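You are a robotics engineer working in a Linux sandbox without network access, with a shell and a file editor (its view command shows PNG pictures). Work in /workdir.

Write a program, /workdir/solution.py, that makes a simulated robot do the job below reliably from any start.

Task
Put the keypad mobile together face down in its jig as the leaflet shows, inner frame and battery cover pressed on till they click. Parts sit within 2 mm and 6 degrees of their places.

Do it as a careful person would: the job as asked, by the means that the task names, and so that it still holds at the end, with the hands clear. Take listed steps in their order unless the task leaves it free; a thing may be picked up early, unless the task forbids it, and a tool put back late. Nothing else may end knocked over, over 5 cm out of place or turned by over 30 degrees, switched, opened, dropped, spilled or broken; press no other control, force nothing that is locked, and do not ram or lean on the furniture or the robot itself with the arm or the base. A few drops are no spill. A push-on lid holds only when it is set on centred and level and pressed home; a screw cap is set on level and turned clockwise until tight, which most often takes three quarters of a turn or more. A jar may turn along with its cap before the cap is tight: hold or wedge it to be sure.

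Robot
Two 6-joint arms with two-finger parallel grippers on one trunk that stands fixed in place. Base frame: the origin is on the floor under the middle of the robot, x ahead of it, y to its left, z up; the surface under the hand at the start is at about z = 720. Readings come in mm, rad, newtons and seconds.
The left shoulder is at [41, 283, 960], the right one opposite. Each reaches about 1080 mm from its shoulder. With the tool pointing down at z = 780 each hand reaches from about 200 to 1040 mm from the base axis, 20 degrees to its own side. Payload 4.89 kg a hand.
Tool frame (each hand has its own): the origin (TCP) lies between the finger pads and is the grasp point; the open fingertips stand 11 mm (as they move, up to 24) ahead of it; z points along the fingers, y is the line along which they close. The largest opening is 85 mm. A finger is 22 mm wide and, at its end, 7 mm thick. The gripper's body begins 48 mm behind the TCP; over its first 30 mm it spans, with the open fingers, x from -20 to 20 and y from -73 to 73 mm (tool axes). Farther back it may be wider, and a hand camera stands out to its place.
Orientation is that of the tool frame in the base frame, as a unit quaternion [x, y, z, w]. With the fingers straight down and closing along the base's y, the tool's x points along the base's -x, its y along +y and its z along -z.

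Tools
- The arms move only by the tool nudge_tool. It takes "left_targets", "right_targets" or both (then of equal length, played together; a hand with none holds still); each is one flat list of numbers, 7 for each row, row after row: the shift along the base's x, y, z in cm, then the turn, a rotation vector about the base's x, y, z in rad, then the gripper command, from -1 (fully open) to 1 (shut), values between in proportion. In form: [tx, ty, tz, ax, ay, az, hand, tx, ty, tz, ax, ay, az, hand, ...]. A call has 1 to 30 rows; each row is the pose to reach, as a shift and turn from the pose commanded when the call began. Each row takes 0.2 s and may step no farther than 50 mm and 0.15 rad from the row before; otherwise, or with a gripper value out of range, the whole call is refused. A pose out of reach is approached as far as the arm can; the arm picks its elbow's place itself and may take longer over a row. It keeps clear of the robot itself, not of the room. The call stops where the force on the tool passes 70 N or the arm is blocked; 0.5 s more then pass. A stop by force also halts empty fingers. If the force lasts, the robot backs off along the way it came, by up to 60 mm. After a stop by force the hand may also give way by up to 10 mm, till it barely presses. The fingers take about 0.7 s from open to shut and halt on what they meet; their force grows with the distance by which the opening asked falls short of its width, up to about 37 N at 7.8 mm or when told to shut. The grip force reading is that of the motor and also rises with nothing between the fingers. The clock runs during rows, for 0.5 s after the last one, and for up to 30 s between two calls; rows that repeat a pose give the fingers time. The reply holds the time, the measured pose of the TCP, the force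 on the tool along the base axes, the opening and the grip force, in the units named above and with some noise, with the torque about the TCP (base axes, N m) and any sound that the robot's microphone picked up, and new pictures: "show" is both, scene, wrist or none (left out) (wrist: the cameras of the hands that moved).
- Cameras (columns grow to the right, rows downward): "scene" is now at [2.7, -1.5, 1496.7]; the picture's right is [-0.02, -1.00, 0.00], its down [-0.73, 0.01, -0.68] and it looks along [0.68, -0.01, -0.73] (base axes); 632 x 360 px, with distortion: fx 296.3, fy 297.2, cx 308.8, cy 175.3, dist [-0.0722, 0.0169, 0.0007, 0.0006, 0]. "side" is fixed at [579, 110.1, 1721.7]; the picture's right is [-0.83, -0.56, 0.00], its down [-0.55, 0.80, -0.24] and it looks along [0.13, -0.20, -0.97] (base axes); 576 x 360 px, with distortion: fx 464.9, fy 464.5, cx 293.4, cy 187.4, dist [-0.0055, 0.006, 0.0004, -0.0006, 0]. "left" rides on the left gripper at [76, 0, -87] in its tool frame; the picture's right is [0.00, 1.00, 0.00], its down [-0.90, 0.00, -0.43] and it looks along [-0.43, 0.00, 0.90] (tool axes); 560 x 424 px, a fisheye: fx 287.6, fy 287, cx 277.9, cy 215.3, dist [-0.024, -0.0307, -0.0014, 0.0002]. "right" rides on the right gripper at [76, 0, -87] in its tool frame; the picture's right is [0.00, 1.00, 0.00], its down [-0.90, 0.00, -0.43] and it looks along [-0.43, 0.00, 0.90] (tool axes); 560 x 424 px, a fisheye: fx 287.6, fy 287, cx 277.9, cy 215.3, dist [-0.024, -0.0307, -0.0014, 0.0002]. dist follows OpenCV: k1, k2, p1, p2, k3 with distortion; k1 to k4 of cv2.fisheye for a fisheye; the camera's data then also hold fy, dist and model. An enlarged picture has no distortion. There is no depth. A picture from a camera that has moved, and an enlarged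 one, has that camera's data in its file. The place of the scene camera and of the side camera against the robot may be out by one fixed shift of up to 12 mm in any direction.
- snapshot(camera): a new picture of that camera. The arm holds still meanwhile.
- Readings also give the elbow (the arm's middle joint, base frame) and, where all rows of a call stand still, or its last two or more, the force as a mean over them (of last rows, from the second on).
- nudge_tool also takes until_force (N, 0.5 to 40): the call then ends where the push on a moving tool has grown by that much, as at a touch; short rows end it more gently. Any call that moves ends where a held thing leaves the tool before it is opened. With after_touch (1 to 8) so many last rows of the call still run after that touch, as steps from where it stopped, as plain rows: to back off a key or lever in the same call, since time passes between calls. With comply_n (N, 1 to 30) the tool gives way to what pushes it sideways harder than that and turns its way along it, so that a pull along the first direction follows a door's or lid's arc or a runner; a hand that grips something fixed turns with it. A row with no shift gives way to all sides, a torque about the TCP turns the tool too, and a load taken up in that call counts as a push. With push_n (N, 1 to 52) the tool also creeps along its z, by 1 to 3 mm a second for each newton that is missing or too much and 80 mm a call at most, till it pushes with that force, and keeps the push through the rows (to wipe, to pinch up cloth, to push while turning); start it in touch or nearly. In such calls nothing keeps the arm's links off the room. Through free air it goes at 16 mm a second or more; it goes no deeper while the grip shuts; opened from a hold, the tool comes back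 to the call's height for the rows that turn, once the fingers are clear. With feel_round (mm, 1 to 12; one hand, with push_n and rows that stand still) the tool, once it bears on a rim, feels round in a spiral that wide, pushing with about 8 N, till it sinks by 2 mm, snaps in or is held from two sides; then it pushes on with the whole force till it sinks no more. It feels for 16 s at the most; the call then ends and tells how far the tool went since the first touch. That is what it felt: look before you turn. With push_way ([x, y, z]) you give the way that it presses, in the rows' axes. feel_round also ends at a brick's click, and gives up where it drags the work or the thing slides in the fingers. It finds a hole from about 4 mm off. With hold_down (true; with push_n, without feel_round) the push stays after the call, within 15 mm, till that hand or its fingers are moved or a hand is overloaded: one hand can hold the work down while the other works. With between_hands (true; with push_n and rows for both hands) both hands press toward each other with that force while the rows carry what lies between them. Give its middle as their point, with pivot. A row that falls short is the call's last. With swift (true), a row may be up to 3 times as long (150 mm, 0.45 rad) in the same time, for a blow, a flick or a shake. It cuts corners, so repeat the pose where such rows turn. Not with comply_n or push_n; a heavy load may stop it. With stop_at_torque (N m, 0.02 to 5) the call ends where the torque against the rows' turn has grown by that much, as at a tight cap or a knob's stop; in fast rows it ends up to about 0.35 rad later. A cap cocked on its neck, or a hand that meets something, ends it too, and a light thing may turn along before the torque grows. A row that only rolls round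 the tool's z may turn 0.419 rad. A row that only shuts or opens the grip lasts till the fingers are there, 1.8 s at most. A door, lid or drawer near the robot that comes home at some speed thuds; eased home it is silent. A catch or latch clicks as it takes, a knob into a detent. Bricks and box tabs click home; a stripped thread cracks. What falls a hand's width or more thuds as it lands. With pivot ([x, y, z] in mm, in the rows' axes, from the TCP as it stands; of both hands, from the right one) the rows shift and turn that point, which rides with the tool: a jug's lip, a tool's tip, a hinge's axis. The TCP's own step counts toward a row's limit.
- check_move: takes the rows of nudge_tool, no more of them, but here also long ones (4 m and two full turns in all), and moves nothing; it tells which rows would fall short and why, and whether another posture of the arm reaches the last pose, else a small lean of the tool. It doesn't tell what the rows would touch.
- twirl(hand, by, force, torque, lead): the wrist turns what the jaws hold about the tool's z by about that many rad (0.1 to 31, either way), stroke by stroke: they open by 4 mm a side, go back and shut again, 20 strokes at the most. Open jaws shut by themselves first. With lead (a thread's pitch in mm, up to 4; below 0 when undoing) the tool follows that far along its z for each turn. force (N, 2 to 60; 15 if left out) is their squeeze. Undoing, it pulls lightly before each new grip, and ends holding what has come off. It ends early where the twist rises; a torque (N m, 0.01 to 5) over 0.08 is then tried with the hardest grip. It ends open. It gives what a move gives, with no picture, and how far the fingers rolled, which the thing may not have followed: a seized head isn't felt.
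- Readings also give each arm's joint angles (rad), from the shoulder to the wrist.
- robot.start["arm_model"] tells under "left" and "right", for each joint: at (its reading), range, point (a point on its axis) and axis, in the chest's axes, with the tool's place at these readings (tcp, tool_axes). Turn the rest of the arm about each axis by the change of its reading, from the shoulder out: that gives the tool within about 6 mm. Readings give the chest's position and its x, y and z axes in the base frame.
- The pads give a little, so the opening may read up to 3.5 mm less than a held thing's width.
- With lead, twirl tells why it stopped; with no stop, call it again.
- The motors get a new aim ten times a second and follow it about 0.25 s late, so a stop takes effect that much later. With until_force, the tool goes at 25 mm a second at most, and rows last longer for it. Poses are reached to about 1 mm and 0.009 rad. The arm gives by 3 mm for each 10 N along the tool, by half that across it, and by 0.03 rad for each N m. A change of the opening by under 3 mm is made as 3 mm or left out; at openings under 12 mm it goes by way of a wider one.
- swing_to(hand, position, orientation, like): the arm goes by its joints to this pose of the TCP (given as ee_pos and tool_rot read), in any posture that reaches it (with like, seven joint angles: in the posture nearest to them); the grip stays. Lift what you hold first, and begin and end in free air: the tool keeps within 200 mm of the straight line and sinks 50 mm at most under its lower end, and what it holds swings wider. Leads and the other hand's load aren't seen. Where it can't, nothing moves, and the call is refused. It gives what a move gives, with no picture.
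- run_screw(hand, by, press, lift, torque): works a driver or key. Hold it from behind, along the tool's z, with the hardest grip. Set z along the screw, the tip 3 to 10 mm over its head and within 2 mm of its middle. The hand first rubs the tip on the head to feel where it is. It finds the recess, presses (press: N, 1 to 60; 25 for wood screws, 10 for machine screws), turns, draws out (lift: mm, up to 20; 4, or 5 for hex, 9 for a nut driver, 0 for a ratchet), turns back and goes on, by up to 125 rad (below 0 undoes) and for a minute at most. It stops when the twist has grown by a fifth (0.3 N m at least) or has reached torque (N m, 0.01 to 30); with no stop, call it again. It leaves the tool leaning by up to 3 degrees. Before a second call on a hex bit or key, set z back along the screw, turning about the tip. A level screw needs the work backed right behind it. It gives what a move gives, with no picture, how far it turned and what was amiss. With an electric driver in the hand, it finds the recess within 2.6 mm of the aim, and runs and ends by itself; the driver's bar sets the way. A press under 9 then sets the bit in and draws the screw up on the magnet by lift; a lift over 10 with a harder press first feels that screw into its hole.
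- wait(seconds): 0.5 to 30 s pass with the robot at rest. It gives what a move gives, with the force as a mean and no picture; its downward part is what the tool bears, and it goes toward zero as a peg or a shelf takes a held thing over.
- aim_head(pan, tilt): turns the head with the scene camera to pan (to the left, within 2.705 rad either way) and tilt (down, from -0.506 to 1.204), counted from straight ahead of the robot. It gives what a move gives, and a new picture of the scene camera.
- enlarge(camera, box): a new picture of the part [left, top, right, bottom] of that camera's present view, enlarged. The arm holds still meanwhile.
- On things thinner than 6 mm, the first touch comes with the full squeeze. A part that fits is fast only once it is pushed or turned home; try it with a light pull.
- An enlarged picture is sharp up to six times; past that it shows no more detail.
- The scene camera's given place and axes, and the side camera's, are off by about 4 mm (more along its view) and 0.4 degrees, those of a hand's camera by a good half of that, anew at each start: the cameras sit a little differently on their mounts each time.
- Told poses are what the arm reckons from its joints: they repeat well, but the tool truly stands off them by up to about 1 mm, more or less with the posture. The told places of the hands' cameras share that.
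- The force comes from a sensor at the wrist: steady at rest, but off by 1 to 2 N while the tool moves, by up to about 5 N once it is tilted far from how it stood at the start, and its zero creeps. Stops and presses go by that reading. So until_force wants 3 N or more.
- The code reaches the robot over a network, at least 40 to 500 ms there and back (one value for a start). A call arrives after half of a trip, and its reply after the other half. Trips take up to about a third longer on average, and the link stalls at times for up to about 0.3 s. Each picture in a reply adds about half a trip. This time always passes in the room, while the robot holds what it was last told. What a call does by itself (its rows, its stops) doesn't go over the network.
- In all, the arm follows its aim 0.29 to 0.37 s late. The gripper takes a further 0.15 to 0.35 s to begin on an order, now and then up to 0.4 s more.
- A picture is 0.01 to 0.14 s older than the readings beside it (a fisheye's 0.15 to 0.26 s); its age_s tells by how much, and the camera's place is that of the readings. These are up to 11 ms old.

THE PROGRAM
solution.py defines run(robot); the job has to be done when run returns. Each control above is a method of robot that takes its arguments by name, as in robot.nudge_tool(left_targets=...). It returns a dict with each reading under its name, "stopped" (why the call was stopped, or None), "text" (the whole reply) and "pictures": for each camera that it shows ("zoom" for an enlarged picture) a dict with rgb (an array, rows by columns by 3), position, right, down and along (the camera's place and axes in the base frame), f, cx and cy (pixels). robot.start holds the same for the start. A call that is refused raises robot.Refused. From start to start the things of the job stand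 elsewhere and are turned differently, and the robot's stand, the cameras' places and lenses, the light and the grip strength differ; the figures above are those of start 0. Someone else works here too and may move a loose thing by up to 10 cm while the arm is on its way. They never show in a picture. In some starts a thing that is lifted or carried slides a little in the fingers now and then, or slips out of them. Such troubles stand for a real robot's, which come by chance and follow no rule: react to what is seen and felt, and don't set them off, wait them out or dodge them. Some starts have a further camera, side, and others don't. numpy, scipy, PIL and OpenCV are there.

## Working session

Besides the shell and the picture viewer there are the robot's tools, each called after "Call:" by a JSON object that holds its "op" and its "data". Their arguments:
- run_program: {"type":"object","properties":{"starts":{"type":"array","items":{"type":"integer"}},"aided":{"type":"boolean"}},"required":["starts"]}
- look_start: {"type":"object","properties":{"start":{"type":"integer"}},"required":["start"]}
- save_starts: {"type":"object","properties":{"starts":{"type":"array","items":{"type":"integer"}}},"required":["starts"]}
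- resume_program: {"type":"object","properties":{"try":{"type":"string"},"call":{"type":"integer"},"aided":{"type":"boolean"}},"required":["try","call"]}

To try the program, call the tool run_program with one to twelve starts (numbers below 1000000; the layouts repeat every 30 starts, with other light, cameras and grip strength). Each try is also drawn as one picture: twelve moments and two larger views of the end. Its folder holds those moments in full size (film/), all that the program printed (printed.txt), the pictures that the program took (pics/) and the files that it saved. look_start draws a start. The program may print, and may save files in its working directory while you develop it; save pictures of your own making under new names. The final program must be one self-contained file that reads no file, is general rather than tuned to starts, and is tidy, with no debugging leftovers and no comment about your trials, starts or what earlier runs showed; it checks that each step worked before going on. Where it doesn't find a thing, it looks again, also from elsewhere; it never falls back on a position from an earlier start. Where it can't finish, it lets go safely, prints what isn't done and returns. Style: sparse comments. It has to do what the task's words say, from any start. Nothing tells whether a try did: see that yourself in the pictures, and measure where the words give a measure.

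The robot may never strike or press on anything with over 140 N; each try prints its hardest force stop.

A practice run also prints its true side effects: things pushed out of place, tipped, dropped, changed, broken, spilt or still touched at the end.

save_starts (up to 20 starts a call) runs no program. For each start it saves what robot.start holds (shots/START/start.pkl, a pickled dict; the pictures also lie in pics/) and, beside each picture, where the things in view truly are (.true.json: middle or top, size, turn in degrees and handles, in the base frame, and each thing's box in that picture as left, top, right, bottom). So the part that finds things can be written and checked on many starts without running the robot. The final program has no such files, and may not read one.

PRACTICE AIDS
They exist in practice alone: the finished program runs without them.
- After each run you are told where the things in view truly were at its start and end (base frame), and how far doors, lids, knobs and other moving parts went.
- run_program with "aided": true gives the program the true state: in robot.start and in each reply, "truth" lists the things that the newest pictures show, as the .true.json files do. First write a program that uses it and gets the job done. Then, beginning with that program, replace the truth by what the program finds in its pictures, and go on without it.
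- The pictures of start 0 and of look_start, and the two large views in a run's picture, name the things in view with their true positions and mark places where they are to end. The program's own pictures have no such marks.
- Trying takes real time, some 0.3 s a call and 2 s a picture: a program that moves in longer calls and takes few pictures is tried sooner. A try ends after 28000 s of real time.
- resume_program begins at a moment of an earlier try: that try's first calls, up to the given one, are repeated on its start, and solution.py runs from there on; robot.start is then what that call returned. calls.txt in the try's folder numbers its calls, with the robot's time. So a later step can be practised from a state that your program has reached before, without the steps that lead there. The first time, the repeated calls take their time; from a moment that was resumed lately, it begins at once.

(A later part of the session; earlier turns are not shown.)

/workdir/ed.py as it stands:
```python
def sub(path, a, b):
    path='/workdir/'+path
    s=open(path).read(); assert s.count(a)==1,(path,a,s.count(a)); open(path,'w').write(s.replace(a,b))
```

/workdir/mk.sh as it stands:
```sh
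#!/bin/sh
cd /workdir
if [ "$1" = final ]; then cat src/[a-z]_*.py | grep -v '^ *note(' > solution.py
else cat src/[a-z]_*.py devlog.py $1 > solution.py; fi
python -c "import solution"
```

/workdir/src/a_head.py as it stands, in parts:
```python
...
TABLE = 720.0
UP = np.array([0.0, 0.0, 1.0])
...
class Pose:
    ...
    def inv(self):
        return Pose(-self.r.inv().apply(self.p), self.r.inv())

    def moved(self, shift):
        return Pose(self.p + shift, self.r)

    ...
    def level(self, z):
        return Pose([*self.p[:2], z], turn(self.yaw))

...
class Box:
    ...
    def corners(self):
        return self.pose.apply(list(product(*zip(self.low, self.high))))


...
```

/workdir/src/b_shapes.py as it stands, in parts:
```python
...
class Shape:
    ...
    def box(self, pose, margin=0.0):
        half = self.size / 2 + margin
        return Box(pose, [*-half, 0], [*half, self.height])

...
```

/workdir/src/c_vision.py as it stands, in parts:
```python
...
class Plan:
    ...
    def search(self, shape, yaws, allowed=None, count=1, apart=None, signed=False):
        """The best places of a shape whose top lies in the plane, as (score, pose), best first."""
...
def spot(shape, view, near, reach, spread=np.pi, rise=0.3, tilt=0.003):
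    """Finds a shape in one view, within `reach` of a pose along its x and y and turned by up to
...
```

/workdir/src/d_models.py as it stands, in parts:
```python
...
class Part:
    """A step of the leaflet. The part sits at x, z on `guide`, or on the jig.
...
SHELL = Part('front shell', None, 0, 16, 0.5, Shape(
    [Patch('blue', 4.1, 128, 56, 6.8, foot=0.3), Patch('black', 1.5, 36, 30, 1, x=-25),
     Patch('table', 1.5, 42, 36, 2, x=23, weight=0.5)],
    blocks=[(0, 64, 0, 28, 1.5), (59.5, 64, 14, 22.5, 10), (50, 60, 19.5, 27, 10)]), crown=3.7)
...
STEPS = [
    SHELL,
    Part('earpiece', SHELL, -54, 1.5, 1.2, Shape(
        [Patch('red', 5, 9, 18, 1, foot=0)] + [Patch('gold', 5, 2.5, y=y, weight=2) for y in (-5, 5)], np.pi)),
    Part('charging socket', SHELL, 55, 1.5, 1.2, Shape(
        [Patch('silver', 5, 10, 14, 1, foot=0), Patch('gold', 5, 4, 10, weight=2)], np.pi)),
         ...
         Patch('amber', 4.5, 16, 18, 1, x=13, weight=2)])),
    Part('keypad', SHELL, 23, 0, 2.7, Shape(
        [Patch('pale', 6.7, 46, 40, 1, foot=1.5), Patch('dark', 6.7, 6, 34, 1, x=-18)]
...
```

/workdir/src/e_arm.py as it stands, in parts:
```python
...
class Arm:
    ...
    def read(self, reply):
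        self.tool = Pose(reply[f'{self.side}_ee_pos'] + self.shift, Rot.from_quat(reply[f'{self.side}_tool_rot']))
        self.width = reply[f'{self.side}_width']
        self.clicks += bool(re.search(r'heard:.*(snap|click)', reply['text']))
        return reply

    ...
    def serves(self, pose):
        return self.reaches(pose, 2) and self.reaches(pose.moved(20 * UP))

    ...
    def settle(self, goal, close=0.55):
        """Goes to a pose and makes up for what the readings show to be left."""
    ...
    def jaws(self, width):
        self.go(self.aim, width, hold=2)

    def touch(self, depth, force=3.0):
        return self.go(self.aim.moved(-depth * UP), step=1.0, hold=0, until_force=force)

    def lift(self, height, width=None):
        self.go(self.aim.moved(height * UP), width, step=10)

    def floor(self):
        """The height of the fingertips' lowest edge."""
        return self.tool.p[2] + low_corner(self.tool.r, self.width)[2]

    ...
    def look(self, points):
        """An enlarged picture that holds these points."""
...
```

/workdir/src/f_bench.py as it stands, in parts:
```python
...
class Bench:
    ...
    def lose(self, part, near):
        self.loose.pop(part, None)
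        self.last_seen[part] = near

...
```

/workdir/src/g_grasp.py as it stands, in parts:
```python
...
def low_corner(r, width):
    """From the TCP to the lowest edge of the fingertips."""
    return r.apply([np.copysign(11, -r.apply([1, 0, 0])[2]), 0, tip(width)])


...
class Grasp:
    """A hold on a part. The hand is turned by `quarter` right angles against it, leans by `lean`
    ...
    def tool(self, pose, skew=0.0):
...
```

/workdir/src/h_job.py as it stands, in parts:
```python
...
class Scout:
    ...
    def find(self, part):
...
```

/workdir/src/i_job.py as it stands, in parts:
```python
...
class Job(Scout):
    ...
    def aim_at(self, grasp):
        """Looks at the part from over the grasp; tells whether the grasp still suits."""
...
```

```bash
cd /workdir && cat runs/022_start0/notes.txt | grep -v charted | cut -c1-150
```

```text
[25] calibrated [791.04  19.39 719.5 ] y-90.1 t0.1 [ 3.65 -0.39 -0.58] 0.98
[38] calibrated [789.63  19.76 721.67] y-90.2 t0.2 [-0.51 -0.79 -0.78] 0.97
[38] chart 48s missing [] jig [790.34  19.57 720.  ] y-90.2 t0.0
[41] gauge 719.40 -2.27
[46] gauge 720.06 0.56
[46] == front shell
[46] plan 3.80 right True q 0 lean 0.00 shift 0.00 skew 0.00
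[50]   spot#8 aim_at front shell [ 708.72 -133.63  720.7 ] y3.4 t0.1 d [0.72 0.37 0.7 ] m 0.90
[54] gripped 56.00 h 1.08 floor 719.98
[55]   spot#9 in_hand front shell [ 708.64 -132.77  719.99] y3.7 t0.1 d [0.19 0.21 0.  ] m 0.70
[60]   spot#10 sight jig [790.48  19.76 720.27] y-90.2 t0.0 d [0.14 0.19 0.27] m 0.90
[62]   spot#11 in_hand front shell [791.26  20.58 751.31] y-90.0 t0.2 d [0.22 0.25 0.82] m 0.89
[62] slid [-0.26  0.23  0.82] y0.1 t0.3
[65] proud front shell [-0.   -0.07  0.63]
[74]   spot#12 sight jig [790.17  19.7  720.1 ] y-90.1 t0.0 d [-0.17  0.13  0.1 ] m 0.96
[74]   spot#13 check front shell [789.98  19.41 736.69] y-90.0 t0.2 d [-0.18 -0.31  0.21] m 0.93
[74] sits front shell [ 0.31 -0.18  0.59] y0.1 t0.1 high 0.38 m 0.93
[74] == earpiece
[74] plan 31.00 left False q 1 lean 0.00 shift 0.00 skew 0.00
[79]   spot#14 aim_at earpiece [814.24 244.3  720.02] y-19.5 t0.0 d [ 0.24 -0.7   0.02] m 1.00
[83] gripped 9.10 h 0.12 floor 719.74
[90] plan 13.36 left True q 0 lean 0.00 shift -7.50 skew 0.00
[94]   spot#15 aim_at earpiece [680.26  18.96 720.04] y-90.2 t0.0 d [-0.07 -0.61  0.04] m 1.00
[98] gripped 18.10 h 1.14 floor 719.88
[99]   spot#16 in_hand earpiece [680.06  18.99 719.89] y-89.7 t0.0 d [-0.17  0.15  0.  ] m 1.00
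[105]   spot#17 sight jig [790.48  19.54 720.21] y-90.1 t0.0 d [ 0.14 -0.04  0.21] m 1.00
[105]   guide [ 0.08 -0.21  0.2 ] y0.1 t0.0 0.80
[107]   spot#18 in_hand earpiece [789.61  73.29 752.93] y90.2 t0.1 d [-0.06  0.02  0.03] m 0.92
[107] slid [0.02 0.06 0.03] y-0.0 t0.0
[110] proud earpiece [ 0.73 -0.31  1.45]
[119]   spot#19 sight jig [790.34  19.46 720.3 ] y-90.2 t0.0 d [ 0.01 -0.11  0.3 ] m 0.99
[119]   guide [ 0.23 -0.03  0.14] y0.1 t0.0 0.80
[119]   spot#20 check earpiece [790.09  73.05 738.09] y-90.4 t0.0 d [-0.26 -0.18 -0.01] m 0.98
[119] sits earpiece [ 0.18 -0.26  0.14] y-0.4 t0.0 high 0.15 m 0.98
[119] == charging socket
[119] plan 3.31 left True q 0 lean 0.00 shift -7.50 skew 0.00
[123]   spot#21 aim_at charging socket [533.79 -44.11 720.01] y-48.2 t0.0 d [ 0.79 -0.11  0.01] m 0.94
[127] gripped 0.00 h 1.16 floor 719.71
[128] TROUBLE the fingers missed the charging socket
[128] plan 3.31 left True q 2 lean 0.00 shift -7.50 skew 0.00
[133]   spot#22 aim_at charging socket [533.57 -44.01 720.  ] y-48.5 t0.0 d [-0.22  0.1   0.  ] m 0.42
[133] TROUBLE the charging socket is not where it was
[133] -- find charging socket
[138]   spot#23 search charging socket [ 579.37 -115.47  720.1 ] y-37.4 t0.5 d [ 45.58 -71.36   0.1 ] m 0.99
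[141]   spot#24 examine charging socket [ 579.41 -114.5   720.62] y-36.1 t5.7 d [0.04 0.97 0.51] m 0.99
[145]   spot#25 examine charging socket [ 579.56 -113.97  717.12] y-37.4 t3.0 d [ 0.19  1.49 -2.98] m 0.99
[145] examined charging socket [ 579.13 -114.84  720.53] y-37.5 t4.9 0.83 1.00
[145] plan 3.30 right True q 0 lean 0.00 shift -7.50 skew 0.00
[149]   spot#26 aim_at charging socket [ 579.99 -114.98  719.97] y-37.3 t0.0 d [ 0.86 -0.13 -0.03] m 0.98
[154] gripped 14.10 h 1.05 floor 719.56
[155]   spot#27 in_hand charging socket [ 580.73 -114.67  719.56] y-36.8 t0.1 d [ 0.8  -0.19 -0.  ] m 1.00
[160]   spot#28 sight jig [790.51  19.48 720.26] y-90.2 t0.0 d [ 0.17 -0.09  0.26] m 1.00
[160]   guide [ 0.36 -0.1   0.23] y0.1 t0.0 0.92
[162]   spot#29 in_hand charging socket [790.21 -35.11 753.2 ] y-90.0 t0.1 d [-0.   -0.06 -0.03] m 0.99
[162] slid [ 0.06 -0.   -0.03] y-0.0 t0.1
[166] proud charging socket [ 0.17 -0.25  1.14]
[175]   spot#30 sight jig [790.23  19.54 720.17] y-90.2 t0.0 d [-0.11 -0.03  0.17] m 0.99
[175]   guide [0.24 0.03 0.2 ] y0.1 t0.0 0.90
[175]   spot#31 check charging socket [790.12 -35.67 738.35] y-89.5 t0.0 d [-0.09  0.02  0.  ] m 0.99
[175] sits charging socket [-0.02 -0.09  0.47] y0.5 t0.0 high 0.47 m 0.99
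[175] == display
[175] plan 3.56 left True q 2 lean 0.00 shift 0.00 skew 0.00
[180]   spot#32 aim_at display [928.34 145.97 720.71] y146.0 t0.1 d [-0.12 -0.18  0.71] m 0.98
[184] gripped 35.90 h 0.53 floor 719.89
[185]   spot#33 in_hand display [928.43 145.12 719.9 ] y146.0 t0.2 d [ 0.45 -0.43  0.01] m 0.76
[190]   spot#34 sight jig [790.4   19.51 720.21] y-90.1 t0.0 d [ 0.07 -0.06  0.21] m 1.00
[190]   guide [0.27 0.03 0.17] y0.1 t0.0 0.80
[192]   spot#35 in_hand display [790.11  43.48 752.81] y-90.9 t0.1 d [ 0.08 -0.2   0.31] m 0.97
[192] slid [0.2  0.08 0.31] y-0.7 t0.1
[194] proud display [ 0.15 -0.04  1.75]
[203]   spot#36 sight jig [790.2   19.3  720.19] y-90.2 t0.0 d [-0.14 -0.27  0.19] m 0.98
[203]   guide [ 0.25 -0.12  0.17] y0.2 t0.0 0.84
[203]   spot#37 check display [790.2   43.92 738.71] y-89.6 t0.1 d [ 0.13 -0.13  0.27] m 0.97
[203] sits display [0.13 0.13 0.84] y0.4 t0.1 high 0.57 m 0.97
[203] == keypad
[203] plan 2.66 left True q 0 lean 0.00 shift 0.00 skew 0.00
[207]   spot#38 aim_at keypad [911.54 249.06 720.1 ] y83.1 t0.0 d [ 0.   -0.17  0.1 ] m 0.93
[211] gripped 38.40 h 3.48 floor 719.88
[212]   spot#39 in_hand keypad [911.53 250.15 719.88] y82.7 t0.1 d [ 0.21  1.22 -0.  ] m 0.80
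[218]   spot#40 sight jig [790.48  19.97 720.09] y-90.2 t0.0 d [0.14 0.4  0.09] m 1.00
[218]   guide [ 0.26 -0.07  0.03] y0.1 t0.0 0.78
[220]   spot#41 in_hand keypad [790.36  -3.67 752.89] y-90.0 t0.4 d [-0.02 -0.13 -0.09] m 0.78
[220] slid [ 0.13 -0.02 -0.09] y-0.1 t0.4
[222] proud keypad [-0.08  0.03  1.06]
[231]   spot#42 sight jig [790.53  19.59 720.32] y-90.2 t0.0 d [0.19 0.01 0.32] m 0.95
[231]   guide [ 0.26 -0.25  0.21] y0.1 t0.0 0.93
[231]   spot#43 check keypad [790.21  -3.57 737.59] y-89.8 t0.0 d [-0.04  0.1  -0.05] m 0.86
[231] sits keypad [-0.1  -0.04  1.05] y0.2 t0.1 high 1.10 m 0.86
[231] == main board
[231] plan 3.81 left True q 0 lean 0.00 shift 0.00 skew 0.00
[235]   spot#44 aim_at main board [888.72  40.19 727.99] y-81.7 t0.0 d [ 0.72  0.19 -0.01] m 0.89
[239] gripped 44.10 h -1.22 floor 719.84
[240]   spot#45 in_hand main board [888.21  39.97 727.85] y-81.7 t0.0 d [-0.05 -0.46  0.01] m 0.66
[245]   spot#46 sight jig [790.05  19.93 720.08] y-90.2 t0.0 d [-0.29  0.36  0.08] m 0.98
[245]   guide [0.36 0.03 0.02] y0.1 t0.0 0.89
[247]   spot#47 in_hand main board [789.15  20.08 758.57] y-90.2 t0.2 d [-0.05  0.27  0.63] m 0.87
[247] slid [-0.27 -0.05  0.63] y0.0 t0.1
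[251] proud main board [0.25 0.22 0.97]
[260]   spot#48 sight jig [790.37  19.64 720.29] y-90.1 t0.0 d [0.03 0.07 0.29] m 1.00
[260]   guide [-0.05 -0.16  0.16] y-0.1 t0.0 0.91
[260]   spot#49 check main board [790.59  19.93 743.23] y-90.2 t0.2 d [ 0.39  0.24 -0.12] m 0.92
[260] sits main board [-0.24  0.39 -0.02] y0.0 t0.3 high 0.10 m 0.92
[260] == inner frame
[260] plan 3.81 left True q 0 lean 0.00 shift 0.00 skew 0.00
[264]   spot#50 aim_at inner frame [671.79 188.12 720.36] y7.7 t0.1 d [ 1.79 -1.88  0.36] m 0.89
[268] gripped 56.00 h 1.85 floor 719.78
[269]   spot#51 in_hand inner frame [672.02 187.81 719.8 ] y7.9 t0.7 d [ 0.7  -0.27  0.02] m 0.92
[274]   spot#52 sight jig [790.3   19.83 720.08] y-90.1 t0.0 d [-0.04  0.26  0.08] m 1.00
[274]   guide [0.12 0.01 0.01] y0.0 t0.0 0.88
[276]   spot#53 in_hand inner frame [790.22  19.99 756.31] y-90.2 t0.6 d [0.27 0.12 0.71] m 0.96
[276] slid [-0.12  0.26  0.71] y-0.2 t0.4
[278] proud inner frame [ 0.2  -0.22  1.72]
[287]   spot#54 sight jig [790.36  19.65 720.35] y-90.1 t0.0 d [0.03 0.08 0.35] m 1.00
[287]   guide [0. 0. 0.] y0.0 t0.0 0.00
[287]   spot#55 check inner frame [790.31  19.35 742.18] y-90.3 t0.3 d [-0.06 -0.31  0.35] m 0.96
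[287] sits inner frame [ 0.31 -0.06  1.34] y-0.1 t0.3 high 0.98 m 0.96
[291]   SOUND heard: snap
[292] pressed 0 33 1.18 1
[292] == camera
[292] plan 2.80 right True q 0 lean 0.00 shift 0.00 skew 0.00
[297]   spot#56 aim_at camera [ 939.31 -180.45  720.  ] y-3.5 t0.0 d [ 0.31  0.55 -0.  ] m 0.86
[303] gripped 12.00 h 0.81 floor 720.07
[304]   spot#57 in_hand camera [ 939.48 -179.92  720.07] y-3.8 t0.0 d [0.54 0.34 0.  ] m 0.83
[309]   spot#58 sight jig [789.61  19.28 720.03] y-90.1 t0.0 d [-0.73 -0.29  0.03] m 1.00
[309]   guide [-0.18  0.06  0.02] y0.1 t0.0 0.61
[311]   spot#59 in_hand camera [789.11  60.14 756.75] y89.5 t0.2 d [-0.03  0.09 -0.02] m 0.69
[311] slid [ 0.09  0.03 -0.02] y-0.0 t0.1
[316] proud camera [-0.35 -0.38  1.5 ]
[326]   spot#60 sight jig [789.83  19.44 720.31] y-90.1 t0.0 d [-0.51 -0.13  0.31] m 1.00
[326]   guide [0.34 0.21 0.2 ] y-0.2 t0.0 0.94
[326]   spot#61 check camera [790.15  59.02 748.22] y-90.8 t0.2 d [-0.14 -0.08 -0.01] m 0.97
[326] sits camera [ 0.08 -0.14 -0.01] y-0.4 t0.1 high -0.13 m 0.97
[326] == vibration motor
[326] plan 13.18 right True q 0 lean -6.00 shift 0.00 skew 0.00
[330]   spot#62 aim_at vibration motor [936.62 -72.12 720.  ] y0.0 t0.0 d [0.62 0.88 0.  ] m 1.00
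[338] gripped 12.70 h 1.59 floor 719.88
[339]   spot#63 in_hand vibration motor [937.42 -71.92 719.88] y-0.2 t0.0 d [ 0.51  0.4  -0.  ] m 1.00
[344]   spot#64 sight jig [789.79  19.27 720.07] y-90.1 t0.0 d [-0.54 -0.3   0.07] m 0.83
[344]   guide [ 0.17  0.02 -0.01] y-0.1 t0.0 0.80
[346]   spot#65 in_hand vibration motor [789.22  23.09 760.32] y89.7 t0.3 d [-0.    0.06 -0.06] m 1.00
[346] slid [ 0.06  0.   -0.06] y0.0 t0.0
[350] proud vibration motor [-0.31 -0.32  1.87]
[359]   spot#66 sight jig [789.95  19.33 720.37] y-90.2 t0.0 d [-0.39 -0.24  0.37] m 0.97
[359]   guide [0.03 0.18 0.03] y-0.2 t0.0 0.80
[359]   spot#67 check vibration motor [789.84  22.86 748.14] y-90.4 t0.0 d [-0.3   0.05  0.03] m 0.86
[359] sits vibration motor [-0.05 -0.3   0.03] y0.0 t0.0 high -0.15 m 0.86
[359] == torch lamp
[359] plan 1.07 right True q 0 lean 0.00 shift 0.00 skew 0.00
[363]   spot#68 aim_at torch lamp [ 612.87 -189.72  719.92] y-51.0 t0.0 d [ 0.87  1.28 -0.08] m 0.97
[369] gripped 19.90 h 1.47 floor 719.81
[370]   spot#69 in_hand torch lamp [ 613.19 -190.04  719.81] y-51.0 t0.0 d [ 0.49 -0.04  0.  ] m 0.99
[375]   spot#70 sight jig [789.86  19.28 719.99] y-90.1 t0.0 d [-0.48 -0.29 -0.01] m 1.00
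[375]   guide [0.48 0.1  0.1 ] y-0.2 t0.0 0.82
[377]   spot#71 in_hand torch lamp [789.7   73.26 760.44] y90.1 t0.2 d [-0.03 -0.05  0.03] m 0.78
[377] slid [-0.05  0.03  0.03] y0.3 t0.1
[380] proud torch lamp [-0.03  0.53  0.77]
[389]   spot#72 sight jig [789.72  19.46 720.22] y-90.2 t0.0 d [-0.62 -0.11  0.22] m 1.00
[389]   guide [0.16 0.32 0.15] y-0.2 t0.0 0.77
[389]   spot#73 check torch lamp [790.38  73.51 748.14] y-90.4 t0.1 d [ 0.04 -0.29 -0.02] m 0.88
[389] sits torch lamp [0.29 0.04 0.05] y-0.1 t0.1 high 0.07 m 0.88
[389] == ringer
[389] plan 2.70 right True q 0 lean 0.00 shift 0.00 skew 0.00
[393]   spot#74 aim_at ringer [ 828.38 -126.63  720.08] y-47.3 t0.0 d [1.46 1.06 0.08] m 1.00
[398] gripped 30.00 h 1.32 floor 720.03
[399]   spot#75 in_hand ringer [ 828.29 -126.13  720.03] y-47.0 t0.1 d [-0.06  0.55  0.  ] m 1.00
[404]   spot#76 sight jig [789.77  19.17 720.04] y-90.1 t0.0 d [-0.56 -0.41  0.04] m 1.00
[404]   guide [0.29 0.09 0.04] y-0.1 t0.0 0.72
[406]   spot#77 in_hand ringer [789.63  41.49 760.94] y89.7 t0.1 d [-0.05 -0.07  0.1 ] m 0.97
[406] slid [-0.07  0.05  0.1 ] y0.2 t0.3
[409] proud ringer [-0.12  0.54  1.27]
[418]   spot#78 sight jig [789.95  19.32 720.37] y-90.1 t0.0 d [-0.39 -0.25  0.37] m 0.97
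[418]   guide [0.34 0.37 0.22] y-0.1 t0.1 0.95
[418]   spot#79 check ringer [789.98  40.75 748.46] y-90.2 t0.1 d [-0.42 -0.21  0.09] m 0.94
[418] sits ringer [ 0.22 -0.42  0.14] y-0.0 t0.0 high 0.05 m 0.94
[418] == battery
[418] plan 2.20 right True q 0 lean 0.00 shift 0.00 skew 0.00
[422]   spot#80 aim_at battery [ 787.21 -277.74  720.22] y11.5 t0.1 d [1.83 0.72 0.22] m 0.97
[428] gripped 44.10 h 1.78 floor 720.07
[429]   spot#81 in_hand battery [ 787.12 -277.3   720.08] y11.5 t0.3 d [0.23 0.53 0.01] m 0.95
[434]   spot#82 sight jig [790.44  19.66 719.94] y-90.2 t0.0 d [ 0.1   0.09 -0.06] m 1.00
[434]   guide [ 0.23  0.45 -0.05] y-0.1 t0.0 0.94
[436]   spot#83 in_hand battery [790.14 -11.86 760.19] y-90.4 t0.4 d [0.03 0.17 0.41] m 0.99
[436] slid [-0.17  0.02  0.41] y-0.1 t0.1
[439] proud battery [0.02 0.23 1.29]
[448]   spot#84 sight jig [790.57  19.49 720.26] y-90.1 t0.0 d [ 0.23 -0.08  0.26] m 0.98
[448]   guide [0.11 0.42 0.16] y-0.2 t0.1 0.92
[448]   spot#85 check battery [790.68 -12.31 748.31] y-90.5 t0.5 d [-0.11  0.28  0.13] m 0.99
[448] sits battery [-0.28 -0.11  0.15] y-0.1 t0.4 high 0.02 m 0.99
[448] == battery cover
[448] plan 13.42 right True q 0 lean 6.00 shift 30.00 skew 0.00
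[453]   spot#86 aim_at battery cover [661.6  313.33 720.26] y-168.0 t0.0 d [-0.4   1.33  0.26] m 0.89
[457] gripped 56.00 h 1.56 floor 720.53
[458]   spot#87 in_hand battery cover [661.86 313.36 720.53] y-168.3 t0.1 d [ 0.44 -0.37 -0.01] m 0.88
[464]   spot#88 sight jig [790.39  19.84 720.  ] y-90.2 t0.0 d [0.06 0.27 0.  ] m 1.00
[464]   guide [0. 0. 0.] y0.0 t0.0 0.00
[466]   spot#89 in_hand battery cover [790.04  21.12 762.78] y-90.4 t0.4 d [ 0.06 -0.05 -0.34] m 0.88
[466] slid [ 0.06  0.06 -0.33] y-0.0 t0.1
[470] proud battery cover [0.5  0.04 1.58]
[479]   spot#90 sight jig [790.25  19.68 720.21] y-90.2 t0.0 d [-0.08  0.11  0.21] m 0.94
[479]   guide [0. 0. 0.] y0.0 t0.0 0.00
[479]   spot#91 check battery cover [790.64  19.7  749.34] y-90.4 t0.2 d [ 0.38  0.02 -0.02] m 0.98
[479] sits battery cover [-0.02  0.38  1.44] y-0.2 t0.2 high 1.45 m 0.98
[483]   SOUND heard: snap
[484] pressed 0 33 1.57 1
```

View /workdir/runs/022_start0/film.png

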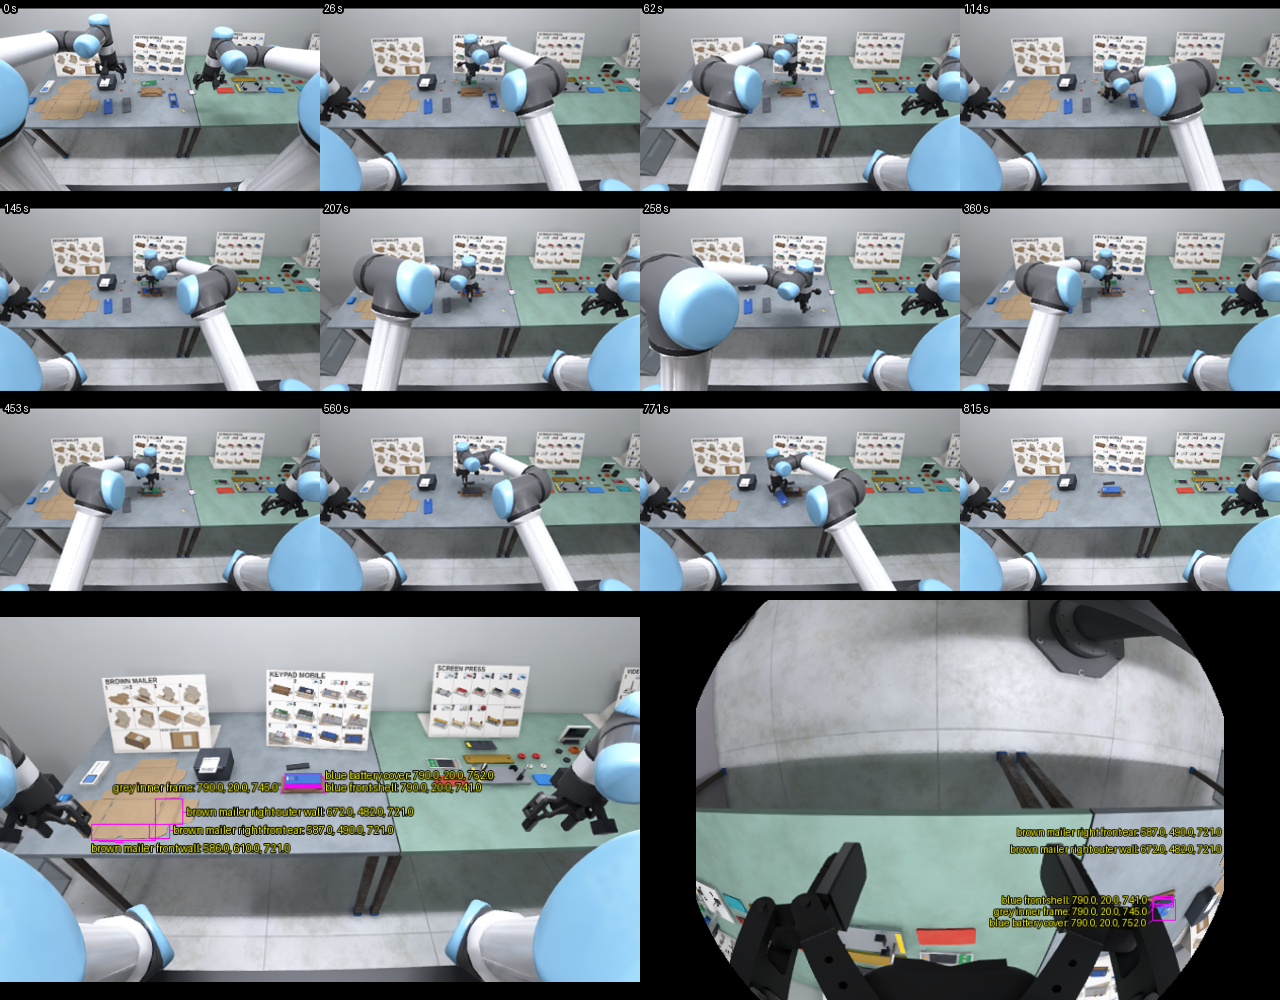

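```bash
cd /workdir && cat > ex7.py <<'E'

RESUME=('022',119)
def experiment(job):
    part=STEPS[2]; bench=job.bench; arm=job.arms[0]
    home=None
    for shift,hold in ((-7.5,1.2),(-8.5,1.5),(-9.5,1.5),(-7.5,2.2)):
      for sq in (3,20):
        res=[]
        for k in range(4):
            if part not in bench.loose:
                job.find(part)
            g=Grasp(part,arm,True,hold,0,0.0,shift,0.0)
            if not arm.serves(g.tool(bench.loose[part])): g=Grasp(part,arm,True,hold,2,0.0,shift,0.0)
            try:
                job.aim_at(g)
            except Trouble: continue
            pose=bench.loose[part]; tool=g.tool(pose)
            arm.settle(tool.moved(8*UP),0.8); arm.touch(14); fl=arm.floor()
            arm.settle(Pose([*tool.p[:2],fl+hold-low_corner(tool.r,12)[2]],tool.r))
            arm.jaws(max(14-sq,0))
            w=arm.width; h=arm.floor()-fl
            now,m=spot(part.shape,arm.look(part.shape.box(pose,8).corners()),pose,8,0.3)
            x=(arm.tool.inv()@now).p[0]
            arm.jaws(23); arm.lift(14)
            res.append('w%.1f h%.1f x%.1f d%.1f m%.1f'%(w,h,x,np.linalg.norm((now.p-pose.p)[:2]),m))
            if m<0.5: bench.lose(part,pose.p)
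            else: bench.loose[part]=now.level(TABLE)
        print(shift,hold,sq,' | '.join(res))
E
./mk.sh ex7.py
```

```text
(no output)
```

Call:
{"op": "resume_program", "data": {"try": "022_start0", "call": 119}}

```text
start 0: the program ran to its end; ended at 652 s after 302 calls; force stops 0; side effects: none; picture: runs/023_start0/film.png
truly, at the start (base frame, mm): blue front shell middle [709.0, -133.0, 725.0], turned 4.0 degrees; red earpiece middle [814.0, 245.0, 722.0], turned -19.0 degrees; silver charging socket middle [533.0, -44.0, 722.0], turned -48.0 degrees; white display middle [928.0, 146.0, 722.0], turned 146.0 degrees; grey keypad middle [911.0, 249.0, 723.0], turned 83.0 degrees; green main board middle [888.0, 41.0, 730.0], turned -82.0 degrees; yellow torch lamp middle [612.0, -190.0, 723.0], turned 129.0 degrees; black phone camera middle [939.0, -180.0, 723.0], turned -93.0 degrees; gold vibration motor middle [936.0, -72.0, 723.0], turned -107.0 degrees; orange ringer middle [827.0, -126.0, 723.0], turned 133.0 degrees; keypad mobile battery middle [787.0, -278.0, 723.0], turned 12.0 degrees; grey inner frame middle [671.0, 188.0, 725.0], turned 8.0 degrees; blue battery cover middle [661.0, 314.0, 724.0], turned -168.0 degrees; return label middle [823.0, 355.0, 795.0], turned -90.0 degrees; brown mailer right inner wall middle [672.0, 417.0, 721.0], turned to 0.0 degrees (shut 90.0, open 0.0); brown mailer right wall top middle [672.0, 449.0, 721.0], turned to 0.0 degrees (shut 90.0, open 0.0)
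truly, at the end (base frame, mm): blue front shell middle [790.0, 19.0, 741.0], turned -90.0 degrees; red earpiece middle [789.0, 73.0, 740.0], turned 90.0 degrees; silver charging socket middle [578.0, -117.0, 722.0], turned -34.0 degrees; white display middle [928.0, 146.0, 722.0], turned 146.0 degrees; grey keypad middle [911.0, 249.0, 723.0], turned 83.0 degrees; green main board middle [888.0, 41.0, 730.0], turned -82.0 degrees; yellow torch lamp middle [612.0, -190.0, 723.0], turned 129.0 degrees; black phone camera middle [939.0, -180.0, 723.0], turned -93.0 degrees; gold vibration motor middle [936.0, -72.0, 723.0], turned -107.0 degrees; orange ringer middle [827.0, -126.0, 723.0], turned 133.0 degrees; keypad mobile battery middle [787.0, -278.0, 723.0], turned 12.0 degrees; grey inner frame middle [671.0, 188.0, 725.0], turned 8.0 degrees; blue battery cover middle [661.0, 314.0, 724.0], turned -168.0 degrees
truly, parts that move: brown mailer right inner wall turns from 90 (shut) to 0 (open) degrees: 0 at the start, 0 to 0 on the way, 0 at the end; brown mailer right wall top turns from 90 (shut) to 0 (open) degrees: 0 at the start, 0 to 0 on the way, 0 at the end; brown mailer right front ear turns from 90 (shut) to 0 (open) degrees: -0 at the start, -0 to -0 on the way, -0 at the end; brown mailer front wall turns from 90 (shut) to 0 (open) degrees: 0 at the start, 0 to 0 on the way, 0 at the end; brown mailer right outer wall turns from 90 (shut) to 0 (open) degrees: -0 at the start, -0 to -0 on the way, -0 at the end
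-7.5 1.2 3 w10.8 h0.8 x-0.1 d7.9 m0.7 | w14.1 h1.0 x-7.3 d0.4 m0.9 | w14.1 h0.8 x-6.8 d0.2 m1.0
-7.5 1.2 20 w14.1 h1.1 x-7.1 d0.2 m1.0 | w14.1 h1.0 x-7.4 d0.1 m1.0 | w14.1 h1.0 x-7.3 d0.2 m1.0 | w14.1 h1.2 x-7.2 d0.2 m1.0
-8.5 1.5 3 w14.1 h1.6 x-8.5 d0.2 m1.0 | w14.1 h1.6 x-8.5 d0.4 m1.0 | w14.1 h1.2 x-8.0 d0.2 m1.0 | w14.1 h1.6 x-8.2 d0.5 m1.0
-8.5 1.5 20 w14.1 h1.6 x-8.2 d0.2 m1.0 | w14.1 h1.6 x-8.3 d0.4 m1.0 | w14.1 h1.8 x-8.2 d0.1 m1.0 | w14.1 h1.7 x-8.0 d0.0 m1.0
-9.5 1.5 3 w14.1 h1.6 x-9.1 d0.6 m1.0 | w14.1 h1.3 x-9.5 d0.2 m1.0 | w14.1 h1.4 x-9.5 d0.3 m1.0 | w14.1 h1.9 x-9.2 d0.3 m1.0
-9.5 1.5 20 w14.1 h1.9 x-9.6 d0.5 m1.0 | w14.1 h1.7 x-9.8 d0.4 m1.0 | w14.1 h1.7 x-9.6 d0.4 m1.0 | w14.1 h1.9 x-10.0 d0.7 m1.0
-7.5 2.2 3 w14.1 h2.0 x-7.0 d0.2 m1.0 | w14.1 h2.2 x-7.5 d0.4 m1.0 | w14.1 h2.1 x-7.1 d0.2 m1.0 | w14.1 h2.0 x-7.9 d0.4 m1.0
-7.5 2.2 20 w14.1 h2.0 x-7.5 d0.3 m1.0 | w14.1 h1.8 x-6.7 d0.4 m1.0 | w14.1 h2.4 x-7.8 d0.4 m1.0 | w14.1 h2.4 x-7.1 d0.4 m1.0
real 310s cpu 13s
```

```bash
cd /workdir && python - <<'E'
from ed import sub
sub('src/d_models.py',"Part('keypad', SHELL, 23, 0, 2.7","Part('keypad', SHELL, 23, 0.7, 2.7")
E
./mk.sh
cat > brief.py <<'E'
import sys,glob,re
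for d in sorted(glob.glob(f'/workdir/runs/{sys.argv[1]}_start*'),key=lambda s:int(s.split('start')[-1])):
    print('#####',d)
    L=open(d+'/notes.txt').read().split('\n')
    cur=''; S=[]
    for l in L:
        if '== ' in l: cur=l
        m=re.search(r' m ([\d.]+)$',l)
        if 'sits' in l:
            v=re.search(r'\[\s*(-?[\d.]+)\s+(-?[\d.]+)\s+(-?[\d.]+)\s*\] y(-?[\d.]+).*high (-?[\d.]+)',l)
            if v: S.append('%.1f/%.1f'%((float(v[1])**2+float(v[2])**2)**.5,float(v[5])))
        show=any(k in l for k in ('TROUBLE','STOP','examined','chart ','-- find')) or (m and float(m[1])<0.62 and 'search' not in l) or ('SOUND' in l and 'snap' not in l)
        if 'plan' in l and float(l.split()[2])>36: show=True
        if 'pressed' in l and l.endswith(' 0'): show=True
        if 'slid' in l and 'TROUBLE' not in l:
            v=re.search(r'\[\s*(-?[\d.]+)\s+(-?[\d.]+)\s+(-?[\d.]+)\s*\] y',l)
            if v and max(abs(float(v[i])) for i in (1,2,3))>1.1: show=True
        if show:
            if cur: print(cur); cur=''
            print('  ',l[:140])
    print('sits',' '.join(S))
E
```

```text
(no output)
```

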